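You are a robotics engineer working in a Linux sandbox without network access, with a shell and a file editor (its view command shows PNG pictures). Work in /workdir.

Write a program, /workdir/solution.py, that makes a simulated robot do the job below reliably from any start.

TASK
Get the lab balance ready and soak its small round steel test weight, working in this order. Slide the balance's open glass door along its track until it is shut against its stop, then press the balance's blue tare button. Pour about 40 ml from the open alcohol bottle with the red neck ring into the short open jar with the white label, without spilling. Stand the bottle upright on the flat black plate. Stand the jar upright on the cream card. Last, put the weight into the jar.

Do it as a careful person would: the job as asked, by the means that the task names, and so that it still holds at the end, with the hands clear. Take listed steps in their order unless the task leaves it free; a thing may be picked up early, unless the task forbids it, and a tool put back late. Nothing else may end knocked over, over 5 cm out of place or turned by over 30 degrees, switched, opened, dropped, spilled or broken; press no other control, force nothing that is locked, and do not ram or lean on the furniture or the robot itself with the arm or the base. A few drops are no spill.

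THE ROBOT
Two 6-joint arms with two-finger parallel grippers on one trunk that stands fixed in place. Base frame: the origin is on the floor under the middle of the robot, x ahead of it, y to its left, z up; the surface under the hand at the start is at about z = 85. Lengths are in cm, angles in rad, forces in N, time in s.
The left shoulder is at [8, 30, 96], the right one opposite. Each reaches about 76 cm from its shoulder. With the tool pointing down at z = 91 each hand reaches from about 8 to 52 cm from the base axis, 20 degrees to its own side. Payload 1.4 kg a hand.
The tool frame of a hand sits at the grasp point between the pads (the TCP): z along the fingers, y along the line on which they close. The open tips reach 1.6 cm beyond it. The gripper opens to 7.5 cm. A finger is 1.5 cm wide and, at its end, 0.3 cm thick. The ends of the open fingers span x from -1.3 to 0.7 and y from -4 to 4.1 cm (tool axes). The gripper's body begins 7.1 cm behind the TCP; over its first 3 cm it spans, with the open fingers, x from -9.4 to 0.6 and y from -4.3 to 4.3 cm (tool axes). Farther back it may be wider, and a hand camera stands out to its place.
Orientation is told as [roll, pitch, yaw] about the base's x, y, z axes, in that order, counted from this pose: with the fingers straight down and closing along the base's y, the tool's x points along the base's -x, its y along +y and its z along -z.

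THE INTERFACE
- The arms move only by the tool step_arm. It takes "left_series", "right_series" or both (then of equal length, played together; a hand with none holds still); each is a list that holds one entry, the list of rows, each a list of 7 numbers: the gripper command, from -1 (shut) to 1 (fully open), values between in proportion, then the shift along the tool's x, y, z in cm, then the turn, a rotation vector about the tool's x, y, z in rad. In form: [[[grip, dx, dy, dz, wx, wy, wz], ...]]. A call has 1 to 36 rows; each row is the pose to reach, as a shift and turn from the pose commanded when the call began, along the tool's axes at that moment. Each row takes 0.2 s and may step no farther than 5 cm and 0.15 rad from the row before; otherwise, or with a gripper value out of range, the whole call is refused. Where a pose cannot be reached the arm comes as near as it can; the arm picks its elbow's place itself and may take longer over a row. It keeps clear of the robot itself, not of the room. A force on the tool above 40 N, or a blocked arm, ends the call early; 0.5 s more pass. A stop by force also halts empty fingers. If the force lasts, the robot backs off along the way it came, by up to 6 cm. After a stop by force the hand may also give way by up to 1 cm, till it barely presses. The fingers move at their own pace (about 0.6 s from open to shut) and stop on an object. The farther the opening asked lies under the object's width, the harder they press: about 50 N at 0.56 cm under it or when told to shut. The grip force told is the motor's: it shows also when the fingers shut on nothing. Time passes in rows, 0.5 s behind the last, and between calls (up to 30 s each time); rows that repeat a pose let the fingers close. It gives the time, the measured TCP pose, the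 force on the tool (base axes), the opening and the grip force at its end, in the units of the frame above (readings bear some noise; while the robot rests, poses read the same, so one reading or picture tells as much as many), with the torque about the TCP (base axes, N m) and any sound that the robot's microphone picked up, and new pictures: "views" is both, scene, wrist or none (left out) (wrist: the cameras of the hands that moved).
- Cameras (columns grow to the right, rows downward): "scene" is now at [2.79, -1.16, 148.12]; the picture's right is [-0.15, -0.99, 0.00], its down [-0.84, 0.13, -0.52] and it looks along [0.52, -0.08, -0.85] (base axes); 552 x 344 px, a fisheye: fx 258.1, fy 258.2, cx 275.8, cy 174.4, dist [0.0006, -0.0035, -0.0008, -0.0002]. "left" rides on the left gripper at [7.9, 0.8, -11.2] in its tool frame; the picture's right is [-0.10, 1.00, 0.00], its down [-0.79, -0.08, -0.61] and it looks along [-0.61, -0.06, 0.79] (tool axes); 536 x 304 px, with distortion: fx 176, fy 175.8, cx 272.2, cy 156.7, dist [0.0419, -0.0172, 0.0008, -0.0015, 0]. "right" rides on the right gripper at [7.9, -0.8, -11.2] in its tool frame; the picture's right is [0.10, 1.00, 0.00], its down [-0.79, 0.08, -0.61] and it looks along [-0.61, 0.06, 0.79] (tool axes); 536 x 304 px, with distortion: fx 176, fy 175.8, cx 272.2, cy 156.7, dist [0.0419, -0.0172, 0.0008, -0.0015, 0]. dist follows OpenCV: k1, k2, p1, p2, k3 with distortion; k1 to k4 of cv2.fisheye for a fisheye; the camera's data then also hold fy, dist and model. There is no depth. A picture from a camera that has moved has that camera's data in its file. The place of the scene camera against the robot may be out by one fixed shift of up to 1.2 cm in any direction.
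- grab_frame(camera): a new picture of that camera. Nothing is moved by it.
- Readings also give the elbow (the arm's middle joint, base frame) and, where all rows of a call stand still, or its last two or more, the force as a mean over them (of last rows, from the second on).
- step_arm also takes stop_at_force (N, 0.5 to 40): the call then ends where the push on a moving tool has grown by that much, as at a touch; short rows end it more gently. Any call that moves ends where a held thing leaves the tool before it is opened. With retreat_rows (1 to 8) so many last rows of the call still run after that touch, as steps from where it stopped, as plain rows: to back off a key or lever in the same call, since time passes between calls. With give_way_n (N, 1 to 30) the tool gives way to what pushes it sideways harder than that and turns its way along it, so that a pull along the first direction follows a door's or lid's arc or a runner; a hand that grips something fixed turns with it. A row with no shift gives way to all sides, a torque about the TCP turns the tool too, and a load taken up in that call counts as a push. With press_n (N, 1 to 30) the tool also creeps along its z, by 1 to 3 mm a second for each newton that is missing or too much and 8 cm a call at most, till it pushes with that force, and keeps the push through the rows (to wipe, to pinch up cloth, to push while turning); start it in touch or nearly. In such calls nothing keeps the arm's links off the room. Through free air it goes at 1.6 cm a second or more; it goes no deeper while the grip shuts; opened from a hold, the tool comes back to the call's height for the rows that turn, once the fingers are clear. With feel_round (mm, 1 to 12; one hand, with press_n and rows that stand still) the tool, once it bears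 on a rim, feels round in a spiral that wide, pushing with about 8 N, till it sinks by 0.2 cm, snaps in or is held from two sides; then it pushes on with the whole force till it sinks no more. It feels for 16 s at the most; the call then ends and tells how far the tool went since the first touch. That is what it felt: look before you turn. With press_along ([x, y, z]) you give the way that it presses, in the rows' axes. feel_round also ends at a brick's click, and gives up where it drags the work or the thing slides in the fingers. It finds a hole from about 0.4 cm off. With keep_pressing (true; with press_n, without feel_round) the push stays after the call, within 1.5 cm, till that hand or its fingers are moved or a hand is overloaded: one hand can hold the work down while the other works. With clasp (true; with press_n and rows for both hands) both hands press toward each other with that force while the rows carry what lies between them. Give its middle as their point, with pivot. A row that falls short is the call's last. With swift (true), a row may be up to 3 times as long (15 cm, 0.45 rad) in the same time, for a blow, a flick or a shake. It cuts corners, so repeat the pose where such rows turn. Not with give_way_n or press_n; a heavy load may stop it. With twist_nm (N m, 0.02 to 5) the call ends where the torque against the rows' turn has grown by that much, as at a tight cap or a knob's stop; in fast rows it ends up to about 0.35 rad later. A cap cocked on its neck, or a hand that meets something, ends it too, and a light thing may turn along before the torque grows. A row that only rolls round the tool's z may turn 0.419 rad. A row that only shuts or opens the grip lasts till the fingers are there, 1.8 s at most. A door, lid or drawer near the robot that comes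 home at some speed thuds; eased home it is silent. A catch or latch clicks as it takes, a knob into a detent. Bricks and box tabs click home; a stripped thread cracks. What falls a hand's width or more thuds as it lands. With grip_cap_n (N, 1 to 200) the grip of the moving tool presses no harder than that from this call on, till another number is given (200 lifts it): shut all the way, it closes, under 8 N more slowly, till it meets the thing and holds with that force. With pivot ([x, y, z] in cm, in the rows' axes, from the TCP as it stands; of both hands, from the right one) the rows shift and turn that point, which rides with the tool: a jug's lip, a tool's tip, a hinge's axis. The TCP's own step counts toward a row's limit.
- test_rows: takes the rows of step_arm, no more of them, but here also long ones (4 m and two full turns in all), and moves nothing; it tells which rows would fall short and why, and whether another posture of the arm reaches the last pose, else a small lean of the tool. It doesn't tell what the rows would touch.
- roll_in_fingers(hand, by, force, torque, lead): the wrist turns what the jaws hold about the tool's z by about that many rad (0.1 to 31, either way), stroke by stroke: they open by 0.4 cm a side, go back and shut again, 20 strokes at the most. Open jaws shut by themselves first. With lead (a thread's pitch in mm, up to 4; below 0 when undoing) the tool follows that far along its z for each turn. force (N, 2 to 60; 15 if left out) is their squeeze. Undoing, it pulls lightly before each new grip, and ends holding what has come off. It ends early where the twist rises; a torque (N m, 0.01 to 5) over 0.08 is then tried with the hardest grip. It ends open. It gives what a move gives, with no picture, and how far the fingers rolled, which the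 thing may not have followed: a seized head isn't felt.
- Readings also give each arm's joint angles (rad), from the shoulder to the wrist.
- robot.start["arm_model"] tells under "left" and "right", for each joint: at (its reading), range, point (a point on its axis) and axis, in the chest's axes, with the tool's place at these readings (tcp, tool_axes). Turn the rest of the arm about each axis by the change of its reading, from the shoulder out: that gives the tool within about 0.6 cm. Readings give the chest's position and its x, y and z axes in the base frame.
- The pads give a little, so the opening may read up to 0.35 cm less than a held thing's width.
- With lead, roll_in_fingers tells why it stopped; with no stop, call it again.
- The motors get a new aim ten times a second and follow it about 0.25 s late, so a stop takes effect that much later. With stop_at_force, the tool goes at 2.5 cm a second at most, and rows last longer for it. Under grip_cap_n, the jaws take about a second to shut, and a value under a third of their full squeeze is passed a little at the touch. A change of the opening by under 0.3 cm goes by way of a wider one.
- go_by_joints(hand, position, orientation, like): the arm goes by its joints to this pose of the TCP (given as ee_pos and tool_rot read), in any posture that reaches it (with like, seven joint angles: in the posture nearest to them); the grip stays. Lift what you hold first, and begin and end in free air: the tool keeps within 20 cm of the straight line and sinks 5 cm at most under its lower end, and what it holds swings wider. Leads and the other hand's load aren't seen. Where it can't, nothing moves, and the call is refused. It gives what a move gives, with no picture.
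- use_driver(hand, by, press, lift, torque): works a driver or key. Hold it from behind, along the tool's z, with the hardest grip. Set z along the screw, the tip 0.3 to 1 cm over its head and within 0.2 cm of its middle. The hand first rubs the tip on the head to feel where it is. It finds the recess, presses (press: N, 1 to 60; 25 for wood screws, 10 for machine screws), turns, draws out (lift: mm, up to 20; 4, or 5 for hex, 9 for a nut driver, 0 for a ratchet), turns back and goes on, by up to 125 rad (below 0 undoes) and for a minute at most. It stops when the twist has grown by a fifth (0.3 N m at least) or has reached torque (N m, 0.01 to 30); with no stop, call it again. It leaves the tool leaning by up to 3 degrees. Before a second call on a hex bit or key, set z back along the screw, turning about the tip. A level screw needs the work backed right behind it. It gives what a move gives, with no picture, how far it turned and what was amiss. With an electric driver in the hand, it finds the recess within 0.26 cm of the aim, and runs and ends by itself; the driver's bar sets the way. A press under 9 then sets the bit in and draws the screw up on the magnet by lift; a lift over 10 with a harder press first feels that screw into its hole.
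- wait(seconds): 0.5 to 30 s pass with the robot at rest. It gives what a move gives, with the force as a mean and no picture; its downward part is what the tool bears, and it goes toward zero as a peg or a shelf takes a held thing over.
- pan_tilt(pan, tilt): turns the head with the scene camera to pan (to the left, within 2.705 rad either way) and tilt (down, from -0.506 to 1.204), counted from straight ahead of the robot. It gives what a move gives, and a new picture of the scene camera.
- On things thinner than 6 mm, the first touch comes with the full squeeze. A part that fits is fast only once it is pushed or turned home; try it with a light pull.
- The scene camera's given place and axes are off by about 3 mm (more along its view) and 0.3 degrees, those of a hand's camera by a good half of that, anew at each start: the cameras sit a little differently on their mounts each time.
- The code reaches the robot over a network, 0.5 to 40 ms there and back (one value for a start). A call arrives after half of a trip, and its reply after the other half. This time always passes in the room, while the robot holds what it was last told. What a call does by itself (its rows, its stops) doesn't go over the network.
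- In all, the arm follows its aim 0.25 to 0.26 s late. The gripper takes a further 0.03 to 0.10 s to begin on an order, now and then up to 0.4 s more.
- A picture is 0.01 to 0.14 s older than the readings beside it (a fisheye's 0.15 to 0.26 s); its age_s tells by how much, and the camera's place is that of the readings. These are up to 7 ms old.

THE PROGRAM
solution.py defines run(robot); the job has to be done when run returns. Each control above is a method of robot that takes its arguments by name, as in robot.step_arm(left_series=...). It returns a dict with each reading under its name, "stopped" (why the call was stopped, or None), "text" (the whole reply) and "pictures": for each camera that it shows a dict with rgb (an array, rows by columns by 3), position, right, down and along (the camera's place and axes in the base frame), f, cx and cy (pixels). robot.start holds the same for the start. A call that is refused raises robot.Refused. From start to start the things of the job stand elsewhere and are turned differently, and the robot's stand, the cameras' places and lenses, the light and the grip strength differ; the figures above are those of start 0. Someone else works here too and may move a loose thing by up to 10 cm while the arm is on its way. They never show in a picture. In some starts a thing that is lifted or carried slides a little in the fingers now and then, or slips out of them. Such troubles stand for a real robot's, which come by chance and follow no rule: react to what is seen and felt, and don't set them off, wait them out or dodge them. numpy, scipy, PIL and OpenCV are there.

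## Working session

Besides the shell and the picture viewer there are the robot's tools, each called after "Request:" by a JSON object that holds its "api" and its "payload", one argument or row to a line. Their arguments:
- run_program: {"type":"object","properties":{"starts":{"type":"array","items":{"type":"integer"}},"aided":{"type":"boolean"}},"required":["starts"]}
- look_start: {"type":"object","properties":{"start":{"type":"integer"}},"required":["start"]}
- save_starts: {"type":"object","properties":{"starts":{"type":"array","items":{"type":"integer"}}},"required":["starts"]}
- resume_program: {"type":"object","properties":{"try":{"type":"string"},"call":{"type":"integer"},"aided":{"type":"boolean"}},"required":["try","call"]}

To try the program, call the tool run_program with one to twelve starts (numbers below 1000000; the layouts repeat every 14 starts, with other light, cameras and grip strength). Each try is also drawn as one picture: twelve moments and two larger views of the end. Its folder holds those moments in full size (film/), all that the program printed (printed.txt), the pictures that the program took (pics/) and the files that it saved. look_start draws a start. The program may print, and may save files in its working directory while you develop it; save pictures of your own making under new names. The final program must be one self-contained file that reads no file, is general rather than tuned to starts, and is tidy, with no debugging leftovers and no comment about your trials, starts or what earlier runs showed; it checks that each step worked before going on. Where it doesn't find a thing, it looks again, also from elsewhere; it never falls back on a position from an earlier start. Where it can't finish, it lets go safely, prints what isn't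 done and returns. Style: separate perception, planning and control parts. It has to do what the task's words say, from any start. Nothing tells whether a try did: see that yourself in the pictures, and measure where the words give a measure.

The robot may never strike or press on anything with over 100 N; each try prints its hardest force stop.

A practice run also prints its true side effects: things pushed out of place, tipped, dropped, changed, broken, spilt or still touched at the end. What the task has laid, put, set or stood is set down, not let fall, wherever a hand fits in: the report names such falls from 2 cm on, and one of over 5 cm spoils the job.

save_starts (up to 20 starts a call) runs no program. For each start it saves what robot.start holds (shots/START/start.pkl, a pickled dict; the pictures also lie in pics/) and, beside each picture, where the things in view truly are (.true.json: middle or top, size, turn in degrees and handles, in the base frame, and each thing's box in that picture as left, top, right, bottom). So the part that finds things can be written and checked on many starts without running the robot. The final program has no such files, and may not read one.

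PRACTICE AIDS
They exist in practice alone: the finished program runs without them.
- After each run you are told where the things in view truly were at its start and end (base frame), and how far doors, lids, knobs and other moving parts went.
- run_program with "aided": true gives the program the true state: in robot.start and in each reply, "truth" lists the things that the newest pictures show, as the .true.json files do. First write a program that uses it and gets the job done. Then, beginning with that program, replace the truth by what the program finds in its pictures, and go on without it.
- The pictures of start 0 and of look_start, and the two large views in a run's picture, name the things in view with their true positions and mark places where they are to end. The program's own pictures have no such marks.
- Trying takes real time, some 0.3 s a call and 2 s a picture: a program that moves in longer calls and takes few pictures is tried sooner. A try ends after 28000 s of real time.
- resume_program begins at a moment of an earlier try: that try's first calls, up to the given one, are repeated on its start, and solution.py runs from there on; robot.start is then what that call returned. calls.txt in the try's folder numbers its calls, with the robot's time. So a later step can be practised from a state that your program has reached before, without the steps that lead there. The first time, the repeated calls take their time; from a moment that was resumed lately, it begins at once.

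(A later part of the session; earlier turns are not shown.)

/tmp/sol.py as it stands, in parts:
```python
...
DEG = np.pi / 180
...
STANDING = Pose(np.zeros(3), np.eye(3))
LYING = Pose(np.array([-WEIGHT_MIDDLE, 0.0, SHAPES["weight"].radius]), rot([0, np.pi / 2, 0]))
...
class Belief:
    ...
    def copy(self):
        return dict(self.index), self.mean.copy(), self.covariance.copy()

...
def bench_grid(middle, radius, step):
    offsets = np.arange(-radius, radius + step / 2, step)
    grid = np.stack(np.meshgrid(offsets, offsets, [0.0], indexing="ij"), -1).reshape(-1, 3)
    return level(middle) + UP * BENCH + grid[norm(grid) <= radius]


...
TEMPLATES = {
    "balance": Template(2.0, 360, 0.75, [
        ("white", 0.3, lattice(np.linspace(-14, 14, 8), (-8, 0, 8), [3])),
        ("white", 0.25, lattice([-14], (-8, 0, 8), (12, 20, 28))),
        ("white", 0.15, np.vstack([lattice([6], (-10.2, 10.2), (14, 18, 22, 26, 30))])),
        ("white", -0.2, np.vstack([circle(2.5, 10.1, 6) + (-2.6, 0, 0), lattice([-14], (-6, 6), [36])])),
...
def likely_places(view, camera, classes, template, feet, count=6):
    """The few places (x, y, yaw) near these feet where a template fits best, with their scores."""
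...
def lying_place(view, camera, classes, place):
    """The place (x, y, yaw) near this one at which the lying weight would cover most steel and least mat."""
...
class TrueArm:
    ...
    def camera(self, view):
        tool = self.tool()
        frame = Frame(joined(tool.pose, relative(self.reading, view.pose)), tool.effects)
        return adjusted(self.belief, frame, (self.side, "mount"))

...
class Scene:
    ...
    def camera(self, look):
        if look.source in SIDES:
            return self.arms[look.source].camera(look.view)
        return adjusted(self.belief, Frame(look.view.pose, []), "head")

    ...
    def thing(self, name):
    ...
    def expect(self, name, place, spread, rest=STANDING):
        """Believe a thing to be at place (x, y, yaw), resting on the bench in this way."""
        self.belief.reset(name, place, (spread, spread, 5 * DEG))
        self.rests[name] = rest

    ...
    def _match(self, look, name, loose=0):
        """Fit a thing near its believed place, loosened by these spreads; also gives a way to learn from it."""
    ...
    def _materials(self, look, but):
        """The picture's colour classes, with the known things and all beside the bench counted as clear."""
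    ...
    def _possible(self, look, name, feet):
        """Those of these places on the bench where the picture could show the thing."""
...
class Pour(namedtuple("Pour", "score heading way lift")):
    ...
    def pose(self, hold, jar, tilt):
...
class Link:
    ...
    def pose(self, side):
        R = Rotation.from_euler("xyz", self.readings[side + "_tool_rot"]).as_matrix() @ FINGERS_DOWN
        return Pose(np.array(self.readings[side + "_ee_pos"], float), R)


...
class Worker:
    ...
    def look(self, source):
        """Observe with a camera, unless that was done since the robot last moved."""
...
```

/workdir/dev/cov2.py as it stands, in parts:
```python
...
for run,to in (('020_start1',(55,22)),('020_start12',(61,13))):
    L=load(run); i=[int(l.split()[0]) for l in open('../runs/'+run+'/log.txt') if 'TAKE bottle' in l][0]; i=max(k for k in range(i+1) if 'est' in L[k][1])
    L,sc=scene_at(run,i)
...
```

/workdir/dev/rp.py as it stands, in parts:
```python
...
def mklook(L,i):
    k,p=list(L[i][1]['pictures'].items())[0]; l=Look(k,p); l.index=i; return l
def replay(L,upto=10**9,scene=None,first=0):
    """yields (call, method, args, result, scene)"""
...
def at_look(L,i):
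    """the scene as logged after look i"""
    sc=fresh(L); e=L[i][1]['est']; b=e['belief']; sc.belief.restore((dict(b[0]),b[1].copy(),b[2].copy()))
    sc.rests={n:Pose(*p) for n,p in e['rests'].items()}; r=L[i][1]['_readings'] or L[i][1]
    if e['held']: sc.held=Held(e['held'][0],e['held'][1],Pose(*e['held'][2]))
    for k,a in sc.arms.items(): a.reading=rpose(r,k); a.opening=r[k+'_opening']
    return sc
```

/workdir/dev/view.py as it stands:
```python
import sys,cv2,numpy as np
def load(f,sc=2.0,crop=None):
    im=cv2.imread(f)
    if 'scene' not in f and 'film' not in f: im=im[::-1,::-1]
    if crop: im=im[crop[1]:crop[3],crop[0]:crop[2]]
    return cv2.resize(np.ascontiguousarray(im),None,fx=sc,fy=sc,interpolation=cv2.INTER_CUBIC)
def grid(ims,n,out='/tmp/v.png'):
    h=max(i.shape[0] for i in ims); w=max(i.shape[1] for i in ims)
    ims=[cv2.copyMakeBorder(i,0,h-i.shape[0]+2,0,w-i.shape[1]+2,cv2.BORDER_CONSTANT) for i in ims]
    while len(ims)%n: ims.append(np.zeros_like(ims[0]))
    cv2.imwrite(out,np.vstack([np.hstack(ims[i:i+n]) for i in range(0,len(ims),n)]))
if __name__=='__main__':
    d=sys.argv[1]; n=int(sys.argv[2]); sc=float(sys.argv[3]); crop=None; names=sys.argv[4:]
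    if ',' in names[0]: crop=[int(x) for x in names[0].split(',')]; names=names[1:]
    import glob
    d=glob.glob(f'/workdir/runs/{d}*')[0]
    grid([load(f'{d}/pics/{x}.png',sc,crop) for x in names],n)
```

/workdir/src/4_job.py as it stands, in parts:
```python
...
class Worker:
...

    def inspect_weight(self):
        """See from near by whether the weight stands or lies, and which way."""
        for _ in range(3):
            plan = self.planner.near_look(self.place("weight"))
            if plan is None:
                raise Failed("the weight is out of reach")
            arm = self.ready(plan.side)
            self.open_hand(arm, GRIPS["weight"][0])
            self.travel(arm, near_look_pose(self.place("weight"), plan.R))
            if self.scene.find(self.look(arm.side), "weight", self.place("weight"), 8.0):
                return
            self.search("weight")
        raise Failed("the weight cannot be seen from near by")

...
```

```bash
cd /workdir/dev; export MALLOC_TRIM_THRESHOLD_=1000000000 MALLOC_MMAP_THRESHOLD_=1000000000; python V.py 038_start7 2 1.8 - -221 -225 -229 -219; cat ../src/2a_model.py | sed -n 60,189p; cat ../src/1e_colours.py
```

```text
        """The tool's pose at these joint angles, with a point on each joint's axis and that axis."""
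        R, t, points, axes = np.eye(3), np.zeros(3), [], []
        for point, axis, angle in zip(self.points, self.axes, q - self.rest):
            points.append(R @ point + t)
            axes.append(R @ axis)
            step = cv2.Rodrigues(axis * angle)[0]
            R, t = R @ step, R @ (point - step @ point) + t
        return Pose(R @ self.tool.p + t, R @ self.tool.R), np.array(points), np.array(axes)

    def heading_to(self, point):
        return bearing(point - self.base)


LINK_RADIUS = 3.7
# Sections of a finger along the tool's z: z, x of its back edge, thickness in front and at the back.
FINGER = [(1.6, -0.6, 0.2, 0.2), (0.6, -1.5, 0.4, 0.3), (-0.6, -2.6, 0.65, 0.5), (-2.0, -3.9, 1.15, 0.8),
          (-3.2, -5.0, 1.65, 1.0), (-4.5, -7.0, 2.2, 1.3), (-5.6, -9.7, 2.5, 1.5), (-7.0, -9.7, 2.5, 1.5)]
FINGER_FRONT = 0.65
PALM = [(x, y, z, 0.0) for x in (-9.9, -6.3, -2.7, 0.9) for y in (-4.3, 0, 4.3) for z in (-6.5, -8.5)]
MOTORS = [(-4.4, 0, -11, 3), (-4.4, 0, -15, 3), (-4.4, 0, -19, 3), (-8, 0, -10, 1.8)]
CAMERA_STALK = [(1, 0, -12.2, 0.6), (3.2, 0, -12.2, 0.7), (5.4, 0, -12, 0.9), (8.7, 0, -11.7, 2.0)]


def finger_balls(opening, sides=(-1, 1), sections=FINGER):
    balls = []
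    for (z, back, front_thickness, back_thickness), side in product(sections, sides):
        for s in (0, 0.5, 1):
            x = FINGER_FRONT + s * (back - FINGER_FRONT)
            thickness = front_thickness + s * (back_thickness - front_thickness)
            balls.append((x, side * (opening / 2 + thickness), z, 0.0))
        balls.append((back, side * opening / 2, z, 0.0))
    return np.array(balls)


def hand_balls(opening):
    """Balls (x, y, z, radius) in the tool's frame that stand for the hand."""
    return np.vstack([finger_balls(opening), PALM, MOTORS, CAMERA_STALK])


def mouth_fit(hold, opening, R, radius):
    """How deep a held thing can hang in a round mouth, and the middle of that mouth from the TCP."""
    sections = ndimage.zoom(np.array(FINGER), (5, 1), order=1)
    points, fit = np.vstack([finger_balls(opening, sections=sections), hold.balls()])[:, :3] @ R.T, None
    for depth in np.arange(0.5, SHAPES["jar"].height - 0.6, 0.125):
        middle, needed = cv2.minEnclosingCircle(np.float32(points[points[:, 2] < points[:, 2].min() + depth, :2]))
        if needed > radius and fit:
            break
        fit = depth, np.r_[middle, points[:, 2].min() + depth]
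    return fit


class Hold(namedtuple("Hold", "name foot axis")):
    """A thing in the fingers: the middle of its foot and its axis, in the tool's frame."""

    @classmethod
    def of(cls, name, thing, tool):
        return cls(name, within(tool, thing.p), thing.R[:, 2] @ tool.R)

    def balls(self):
        rings = [circle(radius, z, 12) for radius, z in SHAPES[self.name].profile]
        rings.append(circle(SHAPES[self.name].radius, 0.35 * SHAPES[self.name].height, 12))
        points = self.foot + np.vstack(rings) @ swing(UP, self.axis).T
        return np.c_[points, np.zeros(len(points))]

    def height(self, tool):
        """How high its lowest point is over the bench when the tool has this pose."""
        return carried(tool, self.balls()[:, :3])[:, 2].min() - BENCH

    def spot(self, tool):
        """The point of the bench that is then under its middle."""
        return level(carried(tool, self.foot + self.axis * SHAPES[self.name].height / 2)) + BENCH * UP

    def upright(self, heading):
        """Tool axes that hold the thing upright with the fingers toward this heading."""
        R = swing(self.axis, UP)
        return rot(UP * (heading - bearing(np.cross(R[:, 1], UP)))) @ R

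    def over(self, spot, R):
        """The pose with these tool axes that has the thing's middle over a spot and its lowest point level with it."""
        middle = R @ (self.foot + self.axis * SHAPES[self.name].height / 2)
        return Pose(spot - level(middle) - UP * (R[..., 2, :] @ self.balls()[:, :3].T).min(-1)[..., None], R)

    def standing(self, foot, heading):
        return self.over(foot, self.upright(heading))


class World:
    """What the scene holds at one moment, as the planner needs it."""

    def __init__(self, scene):
        self.balance = Balance(*scene.belief["balance"], scene.belief["gap"][0])
        self.things = {name: scene.thing(name).pose for name in scene.rests}
        self.obstacles = set(scene.resting()) & set(SHAPES)
        self.bench, self.clutter = scene.bench, scene.clutter
        self.kinematics = {side: arm.kinematics for side, arm in scene.arms.items()}
        self.offsets = {side: scene.belief[side, "offsets"] for side in SIDES}

    def top(self, name):
        """The middle of a flat thing's upper face."""
        return self.things[name].p + UP * FLATS[name][2]

    def free_spots(self, name):
        """Places on the mat round a thing that are clear of the mat's edge and of the other things."""
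        spots = bench_grid(self.things[name].p, 18, 3.0)
        gaps = [self.distance(spots + 2 * UP, (name,)), self.clutter.distance(spots + 2 * UP)]
        gaps += [norm(spots - self.things[flat].p) - 2 for flat in set(FLATS) & set(self.things)]
        return spots[self.bench.holds(spots, -4) & (np.min(gaps, 0) > 6)]

    def hazard(self, feet):
        """What a cm of carrying costs at these points: more where a thing that slips would fall far or off the edge."""
        return 1 + 6 * np.clip(np.maximum(8 - self.bench.depth(feet), feet[..., 2] - BENCH - 2.5) / 8, 0, 1)

    def distance(self, points, skip=()):
        """From each point to the nearest known obstacle above the bench."""
        distances = [np.full(points.shape[:-1], 50.0)]
        if "balance" not in skip:
            q = self.balance.local(points)
            panel = (q - Balance.BUTTON) @ Balance.PANEL_NORMAL + 0.25
            distances += [box_distance(q, (-16.6, -10.6, 0), (6.5, 10.6, 31)),
                          np.maximum(box_distance(q, (5, -10.3, 0), (16.8, 10.3, 8)), panel),
                          box_distance(q, (-11.2 - self.balance.gap, 9.6, 8), (0, 10.5, 30))]
            if "knob" not in skip:
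                distances.append(norm(points - self.balance.knob()) - 1.0)
        for name in self.obstacles - set(skip):
            q = within(self.things[name], points)
            out, over = norm(q[..., :2]) - SHAPES[name].radius_at(q[..., 2]), q[..., 2] - SHAPES[name].height
            distances.append(np.where((out > 0) & (over > 0), np.hypot(out, over), np.maximum(out, over)))
        return np.min(distances, 0)




def ramp(x, low, high):
    return np.clip((x - low) / (high - low), 0, 1)


def bench_grid(middle, radius, step):
    offsets = np.arange(-radius, radius + step / 2, step)
    grid = np.stack(np.meshgrid(offsets, offsets, [0.0], indexing="ij"), -1).reshape(-1, 3)
    return level(middle) + UP * BENCH + grid[norm(grid) <= radius]


def colour_classes(view, camera):
    """How much each pixel looks like each material, judged against the bench's blue mat."""
    logs = np.log(np.float32(view.rgb) + 6)
    pixels = view.pixels(within(camera, bench_grid(np.array([52.0, 0, 0]), 45, 1.0)))
    seen = sample(logs, pixels[view.shows(pixels)] if view.shows(pixels).sum() > 50 else pixels)
    seen = seen[seen.mean(1) >= np.percentile(seen.mean(1), 30)]
    blueness = seen[:, 2] - seen[:, 0]
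    mat = np.median(seen[blueness >= np.percentile(blueness, 65)], 0)
    for _ in range(3):
        mat = np.average(seen, 0, np.exp(-(norm(seen - mat) / 0.15) ** 2) + 1e-9)
    red, green, blue = np.moveaxis(np.float32(logs - mat), 2, 0)
    light, warmth, tint = (red + green + blue) / 3, red - blue, green - (red + blue) / 2
    plain = ramp(abs(tint + 0.02), 0.14, 0.08)
    grey = ramp(warmth, 0.08, 0.22) * plain
    return {"mat": ramp(abs(warmth), 0.2, 0.08) * plain * ramp(light, -0.6, -0.35) * ramp(light, 0.35, 0.2),
            "cream": ramp(warmth, 0.38, 0.47) * ramp(light, 0.1, 0.35) * plain,
            "dark": ramp(light, -0.6, -0.95),
            "grey": grey,
            "white": grey * ramp(light, -0.25, 0.05) * ramp(warmth, 0.55, 0.45),
            "steel": grey * ramp(light, 0.35, 0.15),
            "red": cv2.dilate(ramp(tint, -0.08, -0.2) * ramp(warmth, 0.3, 0.5), np.ones((2, 2), np.uint8)),
            "glint": ramp(norm(logs - cv2.medianBlur(logs, 5)), 0.04, 0.25)}


def round_about(radius, heights):
    """Points before and beside a round thing whose x axis faces the camera."""
    front = circle(radius, 0, 12)
    return np.vstack([front[front[:, 0] > 0.1], lattice([0], (-radius, radius), heights)])


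def flat_template(name, material, least):
    x, y = np.array(FLATS[name][:2]) / 2
    inside = lattice(np.linspace(0.8 - x, x - 0.8, 5), np.linspace(0.8 - y, y - 0.8, 4), [0])
    outside = np.vstack([lattice(np.linspace(-x, x, 5), (-y - 1, y + 1), [0]),
                         lattice((-x - 1, x + 1), np.linspace(-y, y, 4), [0])])
    return Template(1.5, 180, least, [(material, 0.7, inside), (material, -0.6, outside), ("clear", 0.3, outside)])


# A search pattern: its step in cm, the turns to try in degrees (0: it faces the camera), the least
# score of a find, and (material, weight, points) for what the picture should show.
Template = namedtuple("Template", "step span least marks")
TEMPLATES = {
    "balance": Template(2.0, 360, 0.75, [
        ("white", 0.3, lattice(np.linspace(-14, 14, 8), (-8, 0, 8), [3])),
        ("white", 0.25, lattice([-14], (-8, 0, 8), (12, 20, 28))),
        ("white", 0.15, np.vstack([lattice([6], (-10.2, 10.2), (14, 18, 22, 26, 30))])),
        ("white", -0.2, np.vstack([circle(2.5, 10.1, 6) + (-2.6, 0, 0), lattice([-14], (-6, 6), [36])])),
        ("mat", 0.3, np.vstack([lattice(np.linspace(-14, 16, 7), [13], [0]), lattice([19.5], (-6, 0, 6, 11), [0])]))]),
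    "card": flat_template("card", "cream", 0.65),
    "plate": flat_template("plate", "dark", 0.8),
    "bottle": Template(0.8, 0, 0.75, [
        ("red", 0.6, circle(1.85, 11, 12)), ("red", -0.3, lattice([0], [0], (7, 11))),
        ("grey", 0.35, lattice([0], (-2, 0, 2), (0.5, 2.5, 4.5, 6.5))), ("clear", 0.2, round_about(4.2, (0, 2, 4)))]),
    "jar": Template(0.8, 0, 0.85, [
        ("white", 0.35, circle(2.45, 7.35, 12)), ("grey", 0.4, lattice([0.8], (-2, 0, 2), (0, 1.5, 3))),
        ("clear", 0.4, round_about(3.9, (0, 2, 4, 6))), ("red", -0.3, circle(1.85, 11, 12))]),
    "beaker": Template(0.8, 0, 0.75, [
        ("glint", 0.5, circle(3.7, 9.5, 16)), ("glint", 0.4, circle(3.2, 0.2, 12)),
        ("mat", 0.4, lattice([0], (-2, 0, 2), (5, 9.5))), ("clear", 0.2, round_about(4.8, (0, 3, 6)))]),
    "weight": Template(0.5, 0, 0.8, [
        ("steel", 0.6, lattice([0], (-0.6, 0, 0.6), (0.3, 1.2, 2.1))),
        ("clear", 0.5, np.vstack([round_about(2.5, (0, 2, 4)), [(-2, 0, 4.5)]])),
        ("steel", -0.4, np.vstack([round_about(2.5, (0, 2, 4)), [(-2, 0, 4.5)]]))]),
}


def template_scores(view, camera, classes, template, places):
    """How well a template fits at each place (x, y, yaw)."""
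    feet = np.c_[places[:, :2], np.full(len(places), BENCH)]
    yaws = places[:, 2] if template.span else np.arctan2(*(camera.p - feet).T[1::-1])
    frames = np.float32(camera.R.T @ rot(yaws[:, None] * UP))
    origins, scores = np.float32(within(camera, feet)), 0
    for material, weight, points in template.marks:
        pixels = view.pixels(origins[:, None] + np.float32(points) @ np.swapaxes(frames, 1, 2))
        scores = scores + weight * (sample(classes[material], pixels) * view.shows(pixels)).mean(1)
    return scores


def likely_places(view, camera, classes, template, feet, count=6):
    """The few places (x, y, yaw) near these feet where a template fits best, with their scores."""
    feet = feet[view.shows(view.pixels(within(camera, feet)), 0)]
    if not len(feet):
        return []
    places = np.vstack([np.c_[feet[:, :2], np.full(len(feet), yaw * DEG)] for yaw in range(0, template.span or 1, 12)])
    scores = np.concatenate([template_scores(view, camera, classes, template, part)
                             for part in np.array_split(places, len(places) // 20000 + 1)])
    nearby = lattice(*[np.linspace(-1, 1, 7)] * 2, np.linspace(-1, 1, 7) if template.span else [0])
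    found = []
    for _ in range(count):
        best = places[scores.argmax()]
        close = best + nearby * (template.step, template.step, 9 * DEG)
        fine = template_scores(view, camera, classes, template, close)
        found.append((close[fine.argmax()], fine.max()))
        scores[norm(places[:, :2] - best[:2]) < 3 * template.step + 1] = -1
    return found


def silhouette(view, camera, body, pose):
    """Which pixels of a picture a body covers."""
    mask = np.zeros(view.rgb.shape[:2], np.uint8)
    for part in body.parts:
        seen = within(camera, carried(pose, part.corners))
        if (seen[:, 2] > 1).any():
            pixels = view.pixels(seen[seen[:, 2] > 1]).clip(-999, 999)
            cv2.fillConvexPoly(mask, cv2.convexHull(np.int32((16 * pixels).round())), 1, shift=4)
    return mask


def lying_place(view, camera, classes, place):
    """The place (x, y, yaw) near this one at which the lying weight would cover most steel and least mat."""
    evidence = np.float32(classes["grey"] - 0.6 * classes["clear"] - 0.4 * classes["mat"])
    foot, options = np.r_[place[:2], BENCH], [(0, place)]
    feet = bench_grid(foot, 1.5, 0.2)
    shifts = view.pixels(within(camera, feet + UP)) - view.pixels(within(camera, foot + UP))
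    for yaw in np.arange(0, 360, 10) * DEG:
        pixels = np.argwhere(silhouette(view, camera, BODIES["weight"], joined(Pose(foot, rot(UP * yaw)), LYING)))
        if len(pixels):
            scores = sample(evidence, pixels[:, ::-1] + shifts[:, None]).sum(1)
            options.append((scores.max(), np.r_[feet[scores.argmax(), :2], yaw]))
    return max(options, key=lambda option: option[0])[1]


def main_direction(edges, camera):
    """The level direction, within a quarter turn, that most straight edges have."""
    ends = edges.segments()
    rays = edges.view.sights(ends) @ camera.R.T
    planes = unit(np.cross(rays[:, 0], rays[:, 1]))
    headings, tried = np.arctan2(planes[:, 1], planes[:, 0]), np.arange(0, 90, 0.25) * DEG
    weights = norm(ends[:, 0] - ends[:, 1]) * (abs(planes[:, 2]) > 0.15)
    return tried[(np.exp(-(wrap(4 * (headings - tried[:, None])) / (6 * DEG)) ** 2) @ weights).argmax()]


def mat_corners(view, camera, classes):
    """Points round the large stretches of mat that a picture shows."""
    cells = np.moveaxis(np.indices(Clutter.CELLS[:2] + (1,)), 0, -1)[:, :, 0] + Clutter.LOW
    pixels = view.pixels(within(camera, cells))
    mat = ndimage.binary_opening((sample(classes["mat"], pixels) > 0.5) & view.shows(pixels), iterations=2)
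    labels = ndimage.label(mat)[0]
    sizes = np.bincount(labels[mat], minlength=1)
    points = cells[sizes[labels] >= 0.25 * sizes.max()]
    return np.vstack([points - 40 * UP, points + 40 * UP])


def mat_bearing(view):
    """The direction from the robot to the middle of the mat."""
    corners = mat_corners(view, view.pose, colour_classes(view, view.pose))
    return np.percentile(np.arctan2(corners[:, 1], corners[:, 0]), (2, 98)).mean()


class Clutter:
    """The room taken by whatever else stands on the mat: all that one picture cannot show to be free."""

    LOW, CELLS = np.array([10.0, -100.0, BENCH]), (100, 200, 36)

    def __init__(self, view, camera, classes, bench):
        cells = np.moveaxis(np.indices(self.CELLS), 0, -1) + self.LOW
        pixels = view.pixels(within(camera, cells))
        taken = (sample(classes["mat"], pixels) < 0.2) & view.shows(pixels)
        taken[..., 0] &= (sample(classes["clear"], pixels[:, :, 0]) < 0.2) & bench.holds(cells[:, :, 0], -2)
        self.distances = ndimage.distance_transform_edt(~np.minimum.accumulate(taken, 2))

    def distance(self, points):
        return ndimage.map_coordinates(self.distances, np.moveaxis(points - self.LOW, -1, 0), order=1, cval=50.0)
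```

View /tmp/v.png

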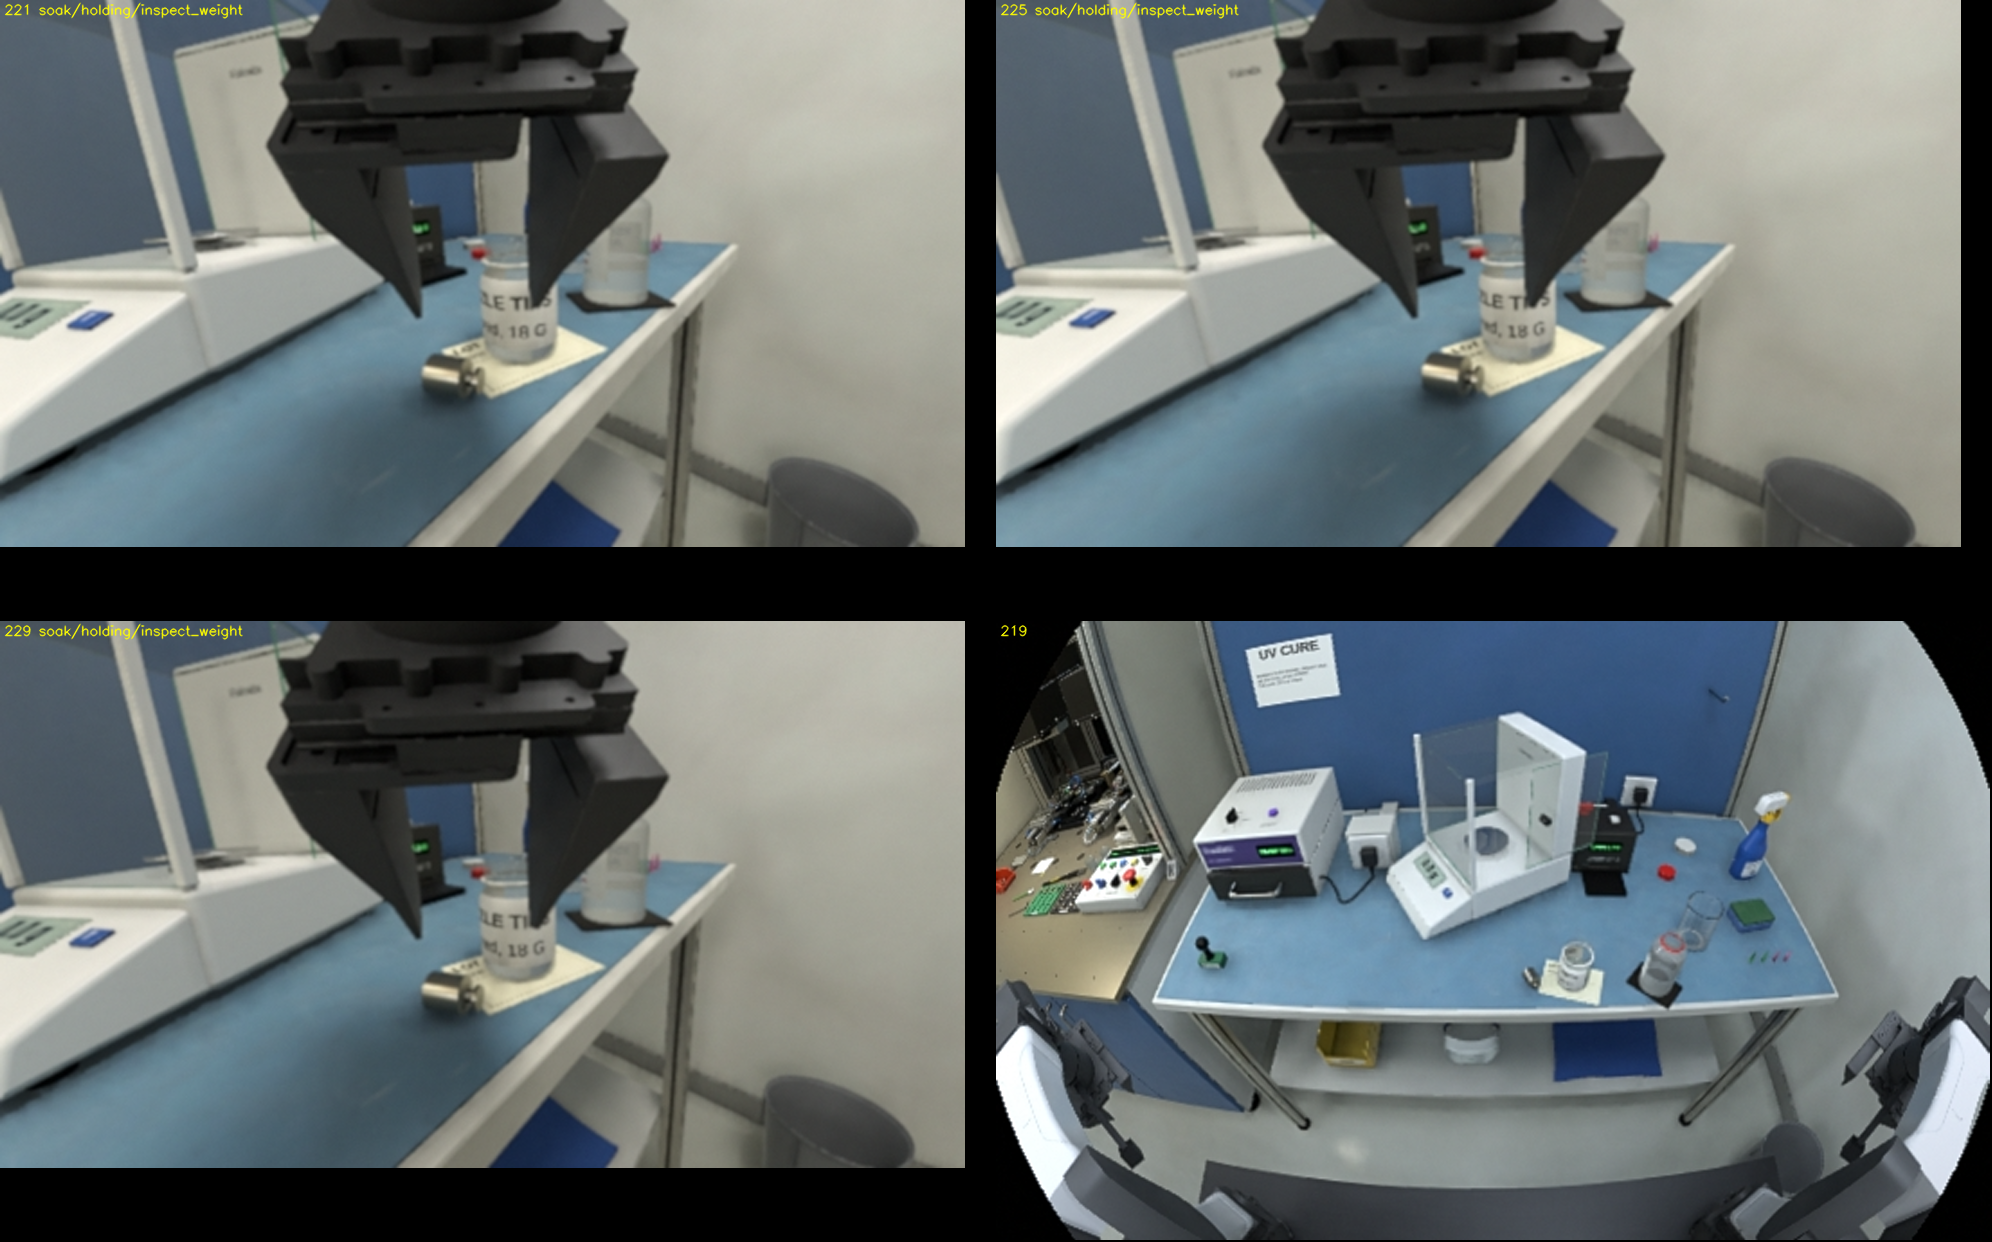

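```bash
cd /workdir/dev; cat rp.py; cat t13.py; cat t14.py; cat g1.py; grep -n "LEAST_QUALITY" -A3 ../src/1c_edges.py ../src/1b_bodies.py ../src/0_base.py | head -20
```

```text
# offline replay of the perception events of a logged run
from V import *
NAMES={'bottle': 'alcohol bottle', 'jar': 'nozzle tip jar', 'beaker': 'lab beaker', 'weight': 'test weight', 'plate': 'black shim plate', 'card': 'lot card'}
def rpose(r,side): return Pose(np.array(r[side+'_ee_pos'],float),Rotation.from_euler('xyz',r[side+'_tool_rot']).as_matrix()@FINGERS_DOWN)
def fresh(L):
    s=L[0][1]; chest=np.array(s['chest position'])
    return Scene({k:Kinematics(s['arm_model'][k],chest) for k in SIDES},{k:rpose(s,k) for k in SIDES})
def mklook(L,i):
    k,p=list(L[i][1]['pictures'].items())[0]; l=Look(k,p); l.index=i; return l
def replay(L,upto=10**9,scene=None,first=0):
    """yields (call, method, args, result, scene)"""
    scene=scene or fresh(L); looks={}
    for i,side,name,args,kw in L[0][1]['events']:
        if i>upto: break
        if i<first: continue
        a=[]
        for kind,x in args:
            if kind=='look':
                if x not in looks: looks={k:v for k,v in looks.items() if k>x-8}; looks[x]=mklook(L,x)
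                x=looks[x]
            a.append((x[0][2] if name=='release' else Pose(*x)) if kind=='pose' else x)
        yield i,name,a,getattr(scene.arms[side] if name=='note' else scene,name)(*a,**kw),scene
def at_look(L,i):
    """the scene as logged after look i"""
    sc=fresh(L); e=L[i][1]['est']; b=e['belief']; sc.belief.restore((dict(b[0]),b[1].copy(),b[2].copy()))
    sc.rests={n:Pose(*p) for n,p in e['rests'].items()}; r=L[i][1]['_readings'] or L[i][1]
    if e['held']: sc.held=Held(e['held'][0],e['held'][1],Pose(*e['held'][2]))
    for k,a in sc.arms.items(): a.reading=rpose(r,k); a.opening=r[k+'_opening']
    return sc
from g1 import *
rows=[]
for d in sorted(glob.glob('/workdir/runs/0[1-9]*')):
    if not os.path.exists(d+'/log.pkl') or d[14:17]<(sys.argv[1] if len(sys.argv)>1 else '011'): continue
    L=pickle.load(open(d+'/log.pkl','rb')); idx=[i for i,x in enumerate(L) if x[2] and x[2]['tool']=='step_arm' and '_dip' in x[0]]
    if not idx or 'truth' not in L[0][1]: continue
    side='left' if 'left_series' in L[idx[-1]][2]['args'] else 'right'
    op=[i for i in idx if L[i][1][side+'_opening']>1.7]
    if not op: continue
    a=op[-1]; b=[i for i in idx if i<a][-1]
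    T=lambda i,n:([q for q in L[i][1].get('truth',[]) if q['name']==n]+[None])[0]
    w,j0,j1,j2,w2=T(b,'test weight'),T(b,'nozzle tip jar'),T(a,'nozzle tip jar'),T(idx[-1],'nozzle tip jar'),T(idx[-1],'test weight')
    if not(w and j0 and j2): continue
    R=Rotation.from_euler('xyz',L[b][1][side+'_tool_rot']).as_matrix()@FINGERS_DOWN; h=unit(level(R[:,2]))
    dj=np.array(j2['centre'])-j0['centre']; off=np.array(w['centre'])-j0['centre']
    rows.append((w['centre'][2]-87.2,'%-14s L%-2d %s lean %.0f fall %.1f wtilt %d off %.1f %.1f | jar moved %.1f (fwd %.1f) tilt %s | w end tilt %s'%(d[14:],int(d.split('start')[1])%14,side[0],np.arccos(-R[2,2])/DEG,w['centre'][2]-87.2,w['tilt'],off@h,off@np.cross(UP,h),norm(dj[:2]),dj@h,j1 and j1['tilt'],w2 and w2['tilt'])))
for r in sorted(rows): print(r[1])
# the review's first look, with the jar jolted
from rp import *
for d in sorted(glob.glob('/workdir/runs/*')):
    if not os.path.exists(d+'/log.pkl') or d[14:17] not in sys.argv[1:]: continue
    L=load(d[14:]+'*' if False else d[14:]) if False else None
    L=pickle.load(open(d+'/log.pkl','rb')); last=None
    for i,(t,r,a) in enumerate(L):
        if 'left_ee_pos' in r: last=r
        r['_readings']=last if last is not r else None
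    rv=[i for i,x in enumerate(L) if x[0].startswith('review') and x[1].get('est')]
    if not rv: continue
    i=rv[0]; j=max(k for k in range(i) if L[k][1].get('est'))
    for p in L[i][1]['pictures'].values(): p['rgb']=cv2.imdecode(p['png'],1)
    out=[]
    for jolt in (0,1):
        sc=at_look(L,j); sc.forget('weight'); r=L[i][1]['_readings'] or L[i][1]
        for k,a in sc.arms.items(): a.note(rpose(r,k),r[k+'_opening'])
        if jolt: sc.jolt('jar')
        look=mklook(L,i); sc.observe(look)
        T={t['name']:t for t in L[i][1].get('truth',[])}
        s=''
        for n in ('jar','card'):
            s+=' %s %s q%.2f'%(n,look.seen[n],sc._match(look,n)[0].quality)+(' err %s'%(sc.thing(n).pose.p[:2]-T[NAMES[n]]['centre'][:2]).round(1) if NAMES[n] in T else ' at %s'%sc.thing(n).pose.p[:2].round(1))
        out.append(s)
    print(d[14:],' | '.join(out))
# camera pose from truth-placed things, each picture on its own -> /tmp/cams.pkl
from lib import *
from v2 import truth_balance
RUNS=['008_start0']+['009_start%d'%i for i in (1,2,3,4,5,6,7,8,9,11,12,13)]
def ll(run):
    import L as LL
    d=f'/workdir/runs/{run}'
    L=pickle.load(open(d+'/log.pkl','rb')); last=None
    for i,(t,r,a) in enumerate(L):
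        if 'left_ee_pos' in r: last=r
        r['_readings']=last if last is not r else None
        for p in (r.get('pictures') or {}).values():
            if p.get('rgb') is None: p['rgb']=cv2.imdecode(p['png'],1)
    return L
def truth_poses(r,b):
    out={}
    for th in r.get('truth',[]):
        for k,n in NAMES.items():
            if th['name']==n and th['tilt']==0 and abs(th['foot_top_z'][0]-85)<.35:
                out[k]=Pose(np.r_[th['centre'][:2],th['foot_top_z'][0]],rot(UP*th['yaw']*DEG))
        if th['name']=='lab balance side door': out['knob']=Pose(b.place([-th['now'],0,0]),b.axes)
    out['balance']=out['button']=Pose(b.origin,b.axes)
    return out
def overlay(im,view,cam,body,pose,sc,col,hidden=None):
    P,T=body.outline(within(pose,cam.p),int(np.clip(view.focal[0]/norm(carried(pose,body.middle)-cam.p)*body.size*(5+4*len(body.rings))/3,30,300))); P=carried(pose,P)
    if hidden: P=P[~hidden(P)]
    for q in ((view.pixels(within(cam,P))+.5)*sc-.5)*16:
        if abs(q).max()<1e5: cv2.circle(im,(int(q[0]),int(q[1])),int(10+2*sc),col,-1,cv2.LINE_AA,4)
def big(view,sc): return cv2.resize(view.rgb[...,::-1].copy(),None,fx=sc,fy=sc,interpolation=cv2.INTER_CUBIC)
def cut(im,view,px,sc,w,h):
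    c=((px+.5)*sc).astype(int); im=cv2.copyMakeBorder(im,h,h,w,w,cv2.BORDER_CONSTANT)
    c=np.clip(c,0,view.size*sc).astype(int)
    im=im[c[1]+h//2:c[1]+h//2+h,c[0]+w//2:c[0]+w//2+w]
    return np.ascontiguousarray(im if view.fisheye else im[::-1,::-1])
def one(p,k,r,b,name,pose):
    v=View(p); E=Edges(v); tool=pose_of(r,k); hand=hand_body(readings(r)[k+'_opening'])
    eye=within(tool,v.pose.p); ends=E.segments()
    far=within(tool,v.pose.p+30*v.sights(ends.mean(1))@v.pose.R.T)
    ends=ends[~hand.covers(eye,far,0.4)]
    C=np.diag(np.array([3,3,3,.01,.01])*DEG)**2
    I,pl=fit_directions(ends,[b.yaw,b.yaw-30*DEG],C,v,v.pose)
    C=np.linalg.inv(np.linalg.inv(C)+I); w=(C@pl)[:3]
    c=tool.p-8*tool.R[:,2]
    cam=Pose(c+rot(w)@(v.pose.p-c),rot(w)@v.pose.R); tool=joined(cam,relative(v.pose,tool))
    hidden=lambda P: hand.covers(eye,within(tool,P),0.25)
    cov=np.zeros((6,6)); cov[:3,:3]=C[:3,:3]+np.eye(3)*(.1*DEG)**2; cov[3:,3:]=np.eye(3)*.7**2
    m=OutlineFit(E,cam,BODIES[name],pose,hidden).match(cov)
    return v,cam,m,hidden
if __name__=='__main__':
    name=sys.argv[1]; tags=sys.argv[2].split(','); sc=float(sys.argv[3]); ims=[]
    for run in RUNS[:int(sys.argv[4])]:
        L=ll(run); b=truth_balance(L)
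        for i,t,k,p,r in pics(L,tags,SIDES):
            T=truth_poses(r,b)
            if name not in T: continue
            t0=time.time(); v,cam,m,hidden=one(p,k,r,b,name,T[name])
            print(run,i,t,'q %.2f shown %.2f'%(m.quality,m.shown),carried(m.pose,BODIES[name].middle)-carried(T[name],BODIES[name].middle),'%.2f'%(time.time()-t0))
            im=big(v,sc); overlay(im,v,cam,BODIES[name],m.pose,sc,(0,255,0),hidden)
            ims.append(cut(im,v,v.pixels(within(cam,carried(m.pose,BODIES[name].middle))),sc,320,420))
    grid(ims,6)
../src/1b_bodies.py:126:LEAST_QUALITY = {"balance": 0.65, "button": 0.62, "knob": 0.5, "card": 0.62, "plate": 0.6, "bottle": 0.43,
../src/1b_bodies.py-127-                 "jar": 0.42, "beaker": 0.48, "weight": 0.56, "lying weight": 0.33, "fingers": 0.7}
```

```bash
cd /workdir/dev; export MALLOC_TRIM_THRESHOLD_=1000000000 MALLOC_MMAP_THRESHOLD_=1000000000; head -20 lib.py; cat > t15.py <<'EOF'
# near looks at the weight: candidates and their scores
from rp import *
def scene_at(L,i):
    sc=at_look(L,i); s0=None
    for _,name,a,res,s0 in replay(L,upto=[e[0] for e in L[0][1]['events'] if e[2]=='survey'][-1]): pass
    sc.bench,sc.clutter=s0.bench,s0.clutter; sc.handled={'weight'}
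    return sc
if __name__=='__main__':
  L=load(sys.argv[1]); ims=[]
  for i in map(int,sys.argv[2:]):
    sc=scene_at(L,i); look=mklook(L,i); cam=sc.camera(look).pose; cl=sc._materials(look,'weight'); T=TEMPLATES['weight']
    print(i,[ (t['centre'],t['tilt'],t['yaw']) for t in L[i][1]['truth'] if t['name']=='test weight'])
    feet=sc._possible(look,'weight',bench_grid(sc.thing('weight').pose.p,8,T.step))
    for spot,score in likely_places(look.view,cam,cl,T,feet)[:3]:
        s='  %s %.2f'%(spot[:2].round(1),score)
        for place,rest in ((spot,STANDING),(lying_place(look.view,cam,cl,spot),LYING)):
            sc.expect('weight',place,0.5,rest); m=sc._match(look,'weight')[0]; s+=' | %s q %.2f sh %.2f'%((place*(1,1,1/DEG)).round(1),m.quality,m.shown)
        print(s)
    ims+= [look.view.rgb[::-1,::-1,::-1].copy()]+[np.repeat(np.uint8(255*cl[k][::-1,::-1,None]),3,2) for k in ('steel','grey','clear')]
  grid(ims,4)
EOF
python t15.py 038_start7 221 225 229
```

```text
import os; os.environ['OMP_NUM_THREADS']=os.environ['OPENBLAS_NUM_THREADS']='1'
import sys,time,json,pickle,glob,os
_here=os.path.dirname(__file__)
_src=''
for f in sorted(os.listdir('/workdir/src')):
    if f.endswith('.py'): _src+=open('/workdir/src/'+f).read()
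open('/tmp/sol%d'%os.getpid(),'w').write(_src); os.rename('/tmp/sol%d'%os.getpid(),'/tmp/sol.py')
sys.path.insert(0,'/tmp')
from sol import *
from L import loadlog,pics,img
from view import grid
NAMES={'bottle':'alcohol bottle','jar':'nozzle tip jar','beaker':'lab beaker','weight':'test weight','plate':'black shim plate','card':'lot card'}
def readings(r): return r['_readings'] or r
def pose_of(r,side):
    r=readings(r); return Pose(np.array(r[side+'_ee_pos'],float),Rotation.from_euler('xyz',r[side+'_tool_rot']).as_matrix()@FINGERS_DOWN)
np.set_printoptions(precision=2,suppress=True,linewidth=200)
cv2.setNumThreads(1)
221 [([51.1, -7.5, 86.2], 90, 113.0)]
  [50.8 -6.9] 0.72 | [50.8 -6.9  0. ] q 0.37 sh 1.00 | [ 50.7  -7.2 200. ] q 0.55 sh 1.00
  [ 49.3 -13.1] 0.67 | [ 49.3 -13.1   0. ] q 0.00 sh 0.00 | [ 48.4 -14.2 190. ] q 0.18 sh 0.65
  [42.5 -7.1] 0.62 | [42.5 -7.1  0. ] q 0.19 sh 1.00 | [43.4 -7.2 80. ] q 0.17 sh 1.00
225 [([51.1, -7.5, 86.2], 90, 113.0)]
  [51. -7.] 0.74 | [51. -7.  0.] q 0.41 sh 1.00 | [ 50.7  -7.1 200. ] q 0.48 sh 1.00
  [42.5 -7. ] 0.61 | [42.5 -7.   0. ] q 0.21 sh 1.00 | [43.4 -6.9 80. ] q 0.21 sh 1.00
  [ 48.5 -11.9] 0.60 | [ 48.5 -11.9   0. ] q 0.39 sh 1.00 | [ 48.2 -13.2  70. ] q 0.58 sh 0.56
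229 [([51.1, -7.5, 86.2], 90, 113.0)]
  [50.8 -7. ] 0.72 | [50.8 -7.   0. ] q 0.36 sh 1.00 | [ 50.7  -7.1 200. ] q 0.52 sh 1.00
  [ 49.  -12.8] 0.63 | [ 49.  -12.8   0. ] q 0.39 sh 0.53 | [ 48.1 -13.3  70. ] q 0.43 sh 0.93
  [52.5 -7.1] 0.60 | [52.5 -7.1  0. ] q 0.36 sh 1.00 | [51.2 -7.   0. ] q 0.40 sh 1.00
```

View /tmp/v.png

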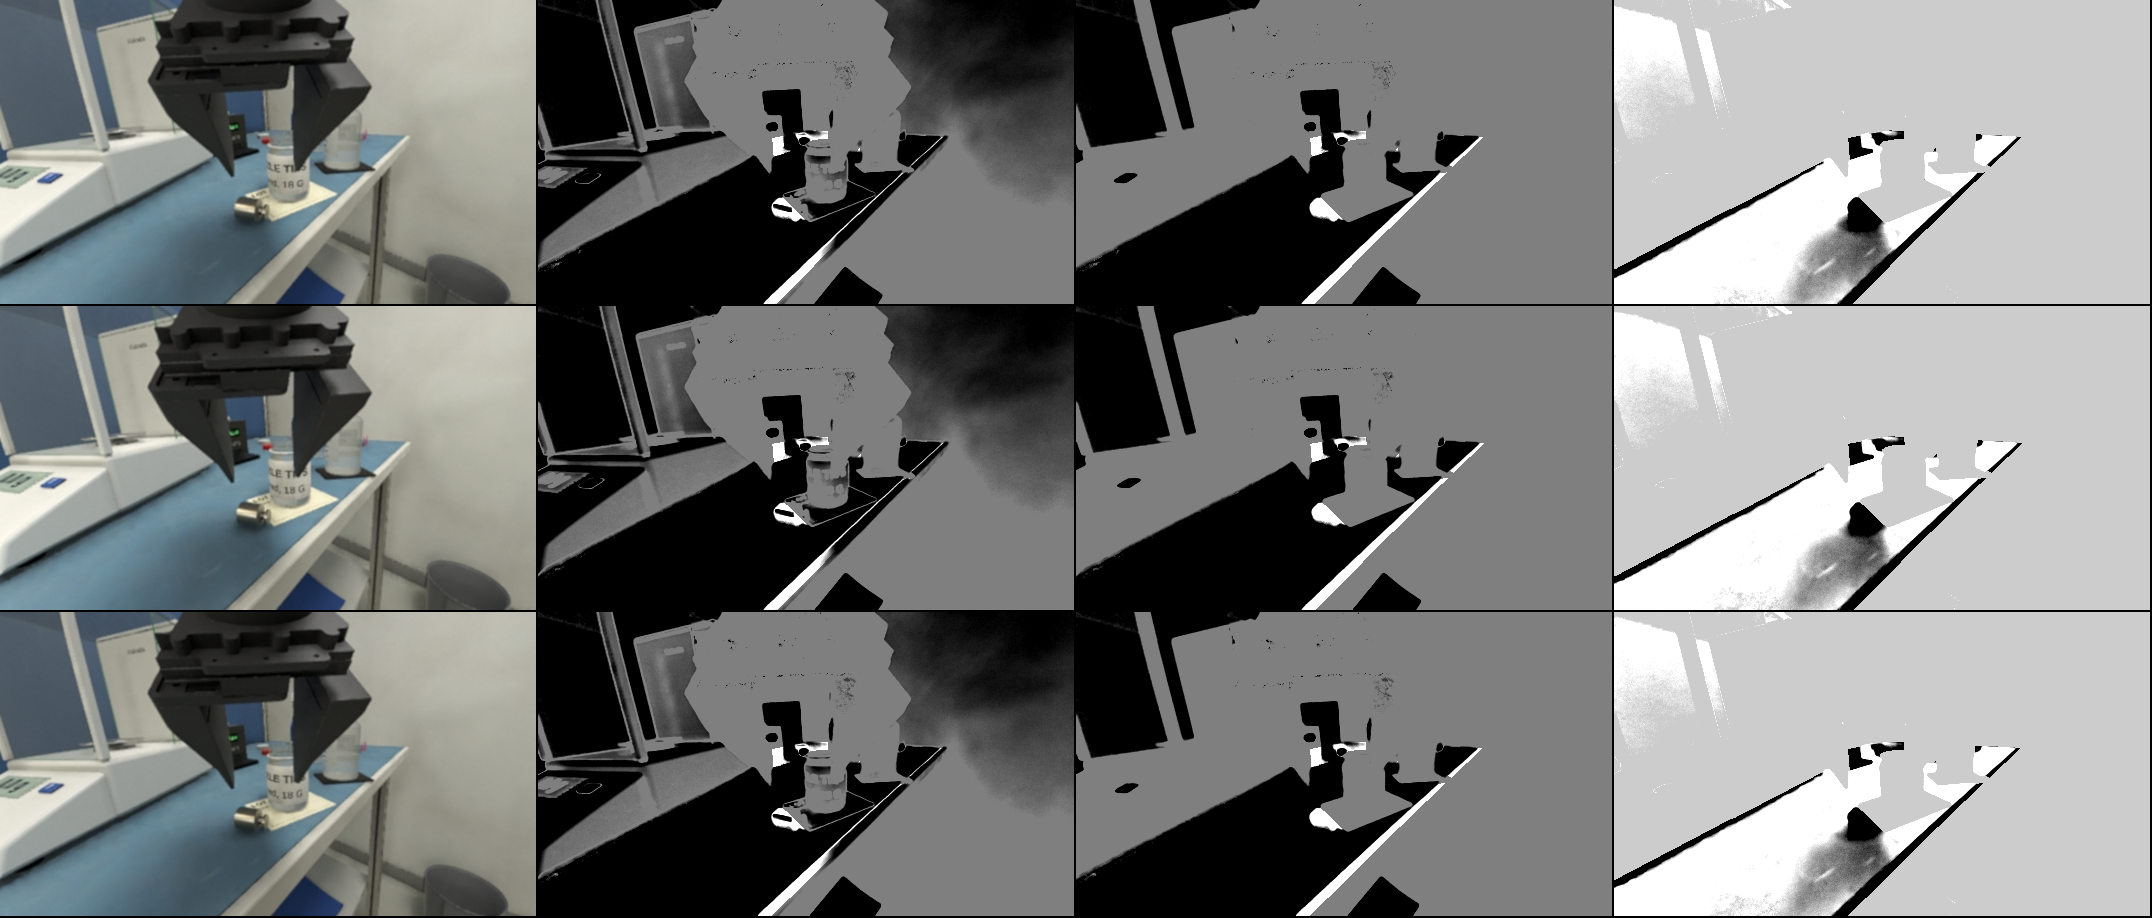

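```bash
cd /workdir/dev; export MALLOC_TRIM_THRESHOLD_=1000000000 MALLOC_MMAP_THRESHOLD_=1000000000; grep -c "inspect_weight" ../runs/*/log.txt | grep -v ":0" | sed 's/..\/runs\///; s/\/log.txt//' | tr '\n' ' '; cat > t16.py <<'EOF'
# cache: scenes at the near looks and head finds of the weight
from t15 import *
out=[]
for d in sorted(glob.glob('/workdir/runs/*')):
    if not os.path.exists(d+'/log.txt') or 'inspect_weight' not in open(d+'/log.txt').read(): continue
    try:
        L=load(d[14:]+'/../'+d[14:]); s0=None
        for _,name,a,res,s0 in replay(L,upto=[e[0] for e in L[0][1]['events'] if e[2]=='survey'][-1]): pass
        for i,x in enumerate(L):
            if x[0].endswith('inspect_weight') and x[1].get('est') and 'truth' in x[1]:
                sc=at_look(L,i); sc.bench,sc.clutter=s0.bench,s0.clutter; sc.handled={'weight'}
                k,p=list(x[1]['pictures'].items())[0]
                t=[t for t in x[1]['truth'] if t['name']=='test weight']
                ev=[e for e in L[0][1]['events'] if e[0]==i and e[2]=='find' and e[3][1][1]=='weight']
                out.append((d[14:],i,sc,k,p,t[0] if t else None,ev[-1][3][2][1] if ev else sc.thing('weight').pose.p))
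    except Exception as e: print(d,repr(e))
pickle.dump(out,open('/tmp/near.pkl','wb')); print(len(out))
EOF
time python t16.py; ls -la /tmp/near.pkl
```

```text
016_start3:1 018_start9:3 019_start11:10 019_start3:8 020_start1:1 020_start11:1 020_start14:3 021_start41:1 024_start17:8 024_start23:6 027_start1:1 027_start12:2 027_start4:1 030_start5:1 030_start8:1 031_start117:1 035_start109:1 037_start154:1 038_start0:2 038_start1:2 038_start11:3 038_start13:6 038_start2:4 038_start3:4 038_start4:3 038_start5:2 038_start7:3 038_start8:1 038_start9:2 82
-rw-r--r-- 1 agent agent 223686875 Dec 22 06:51 /tmp/near.pkl
real	3m13.575s
user	3m10.754s
sys	0m2.511s
```

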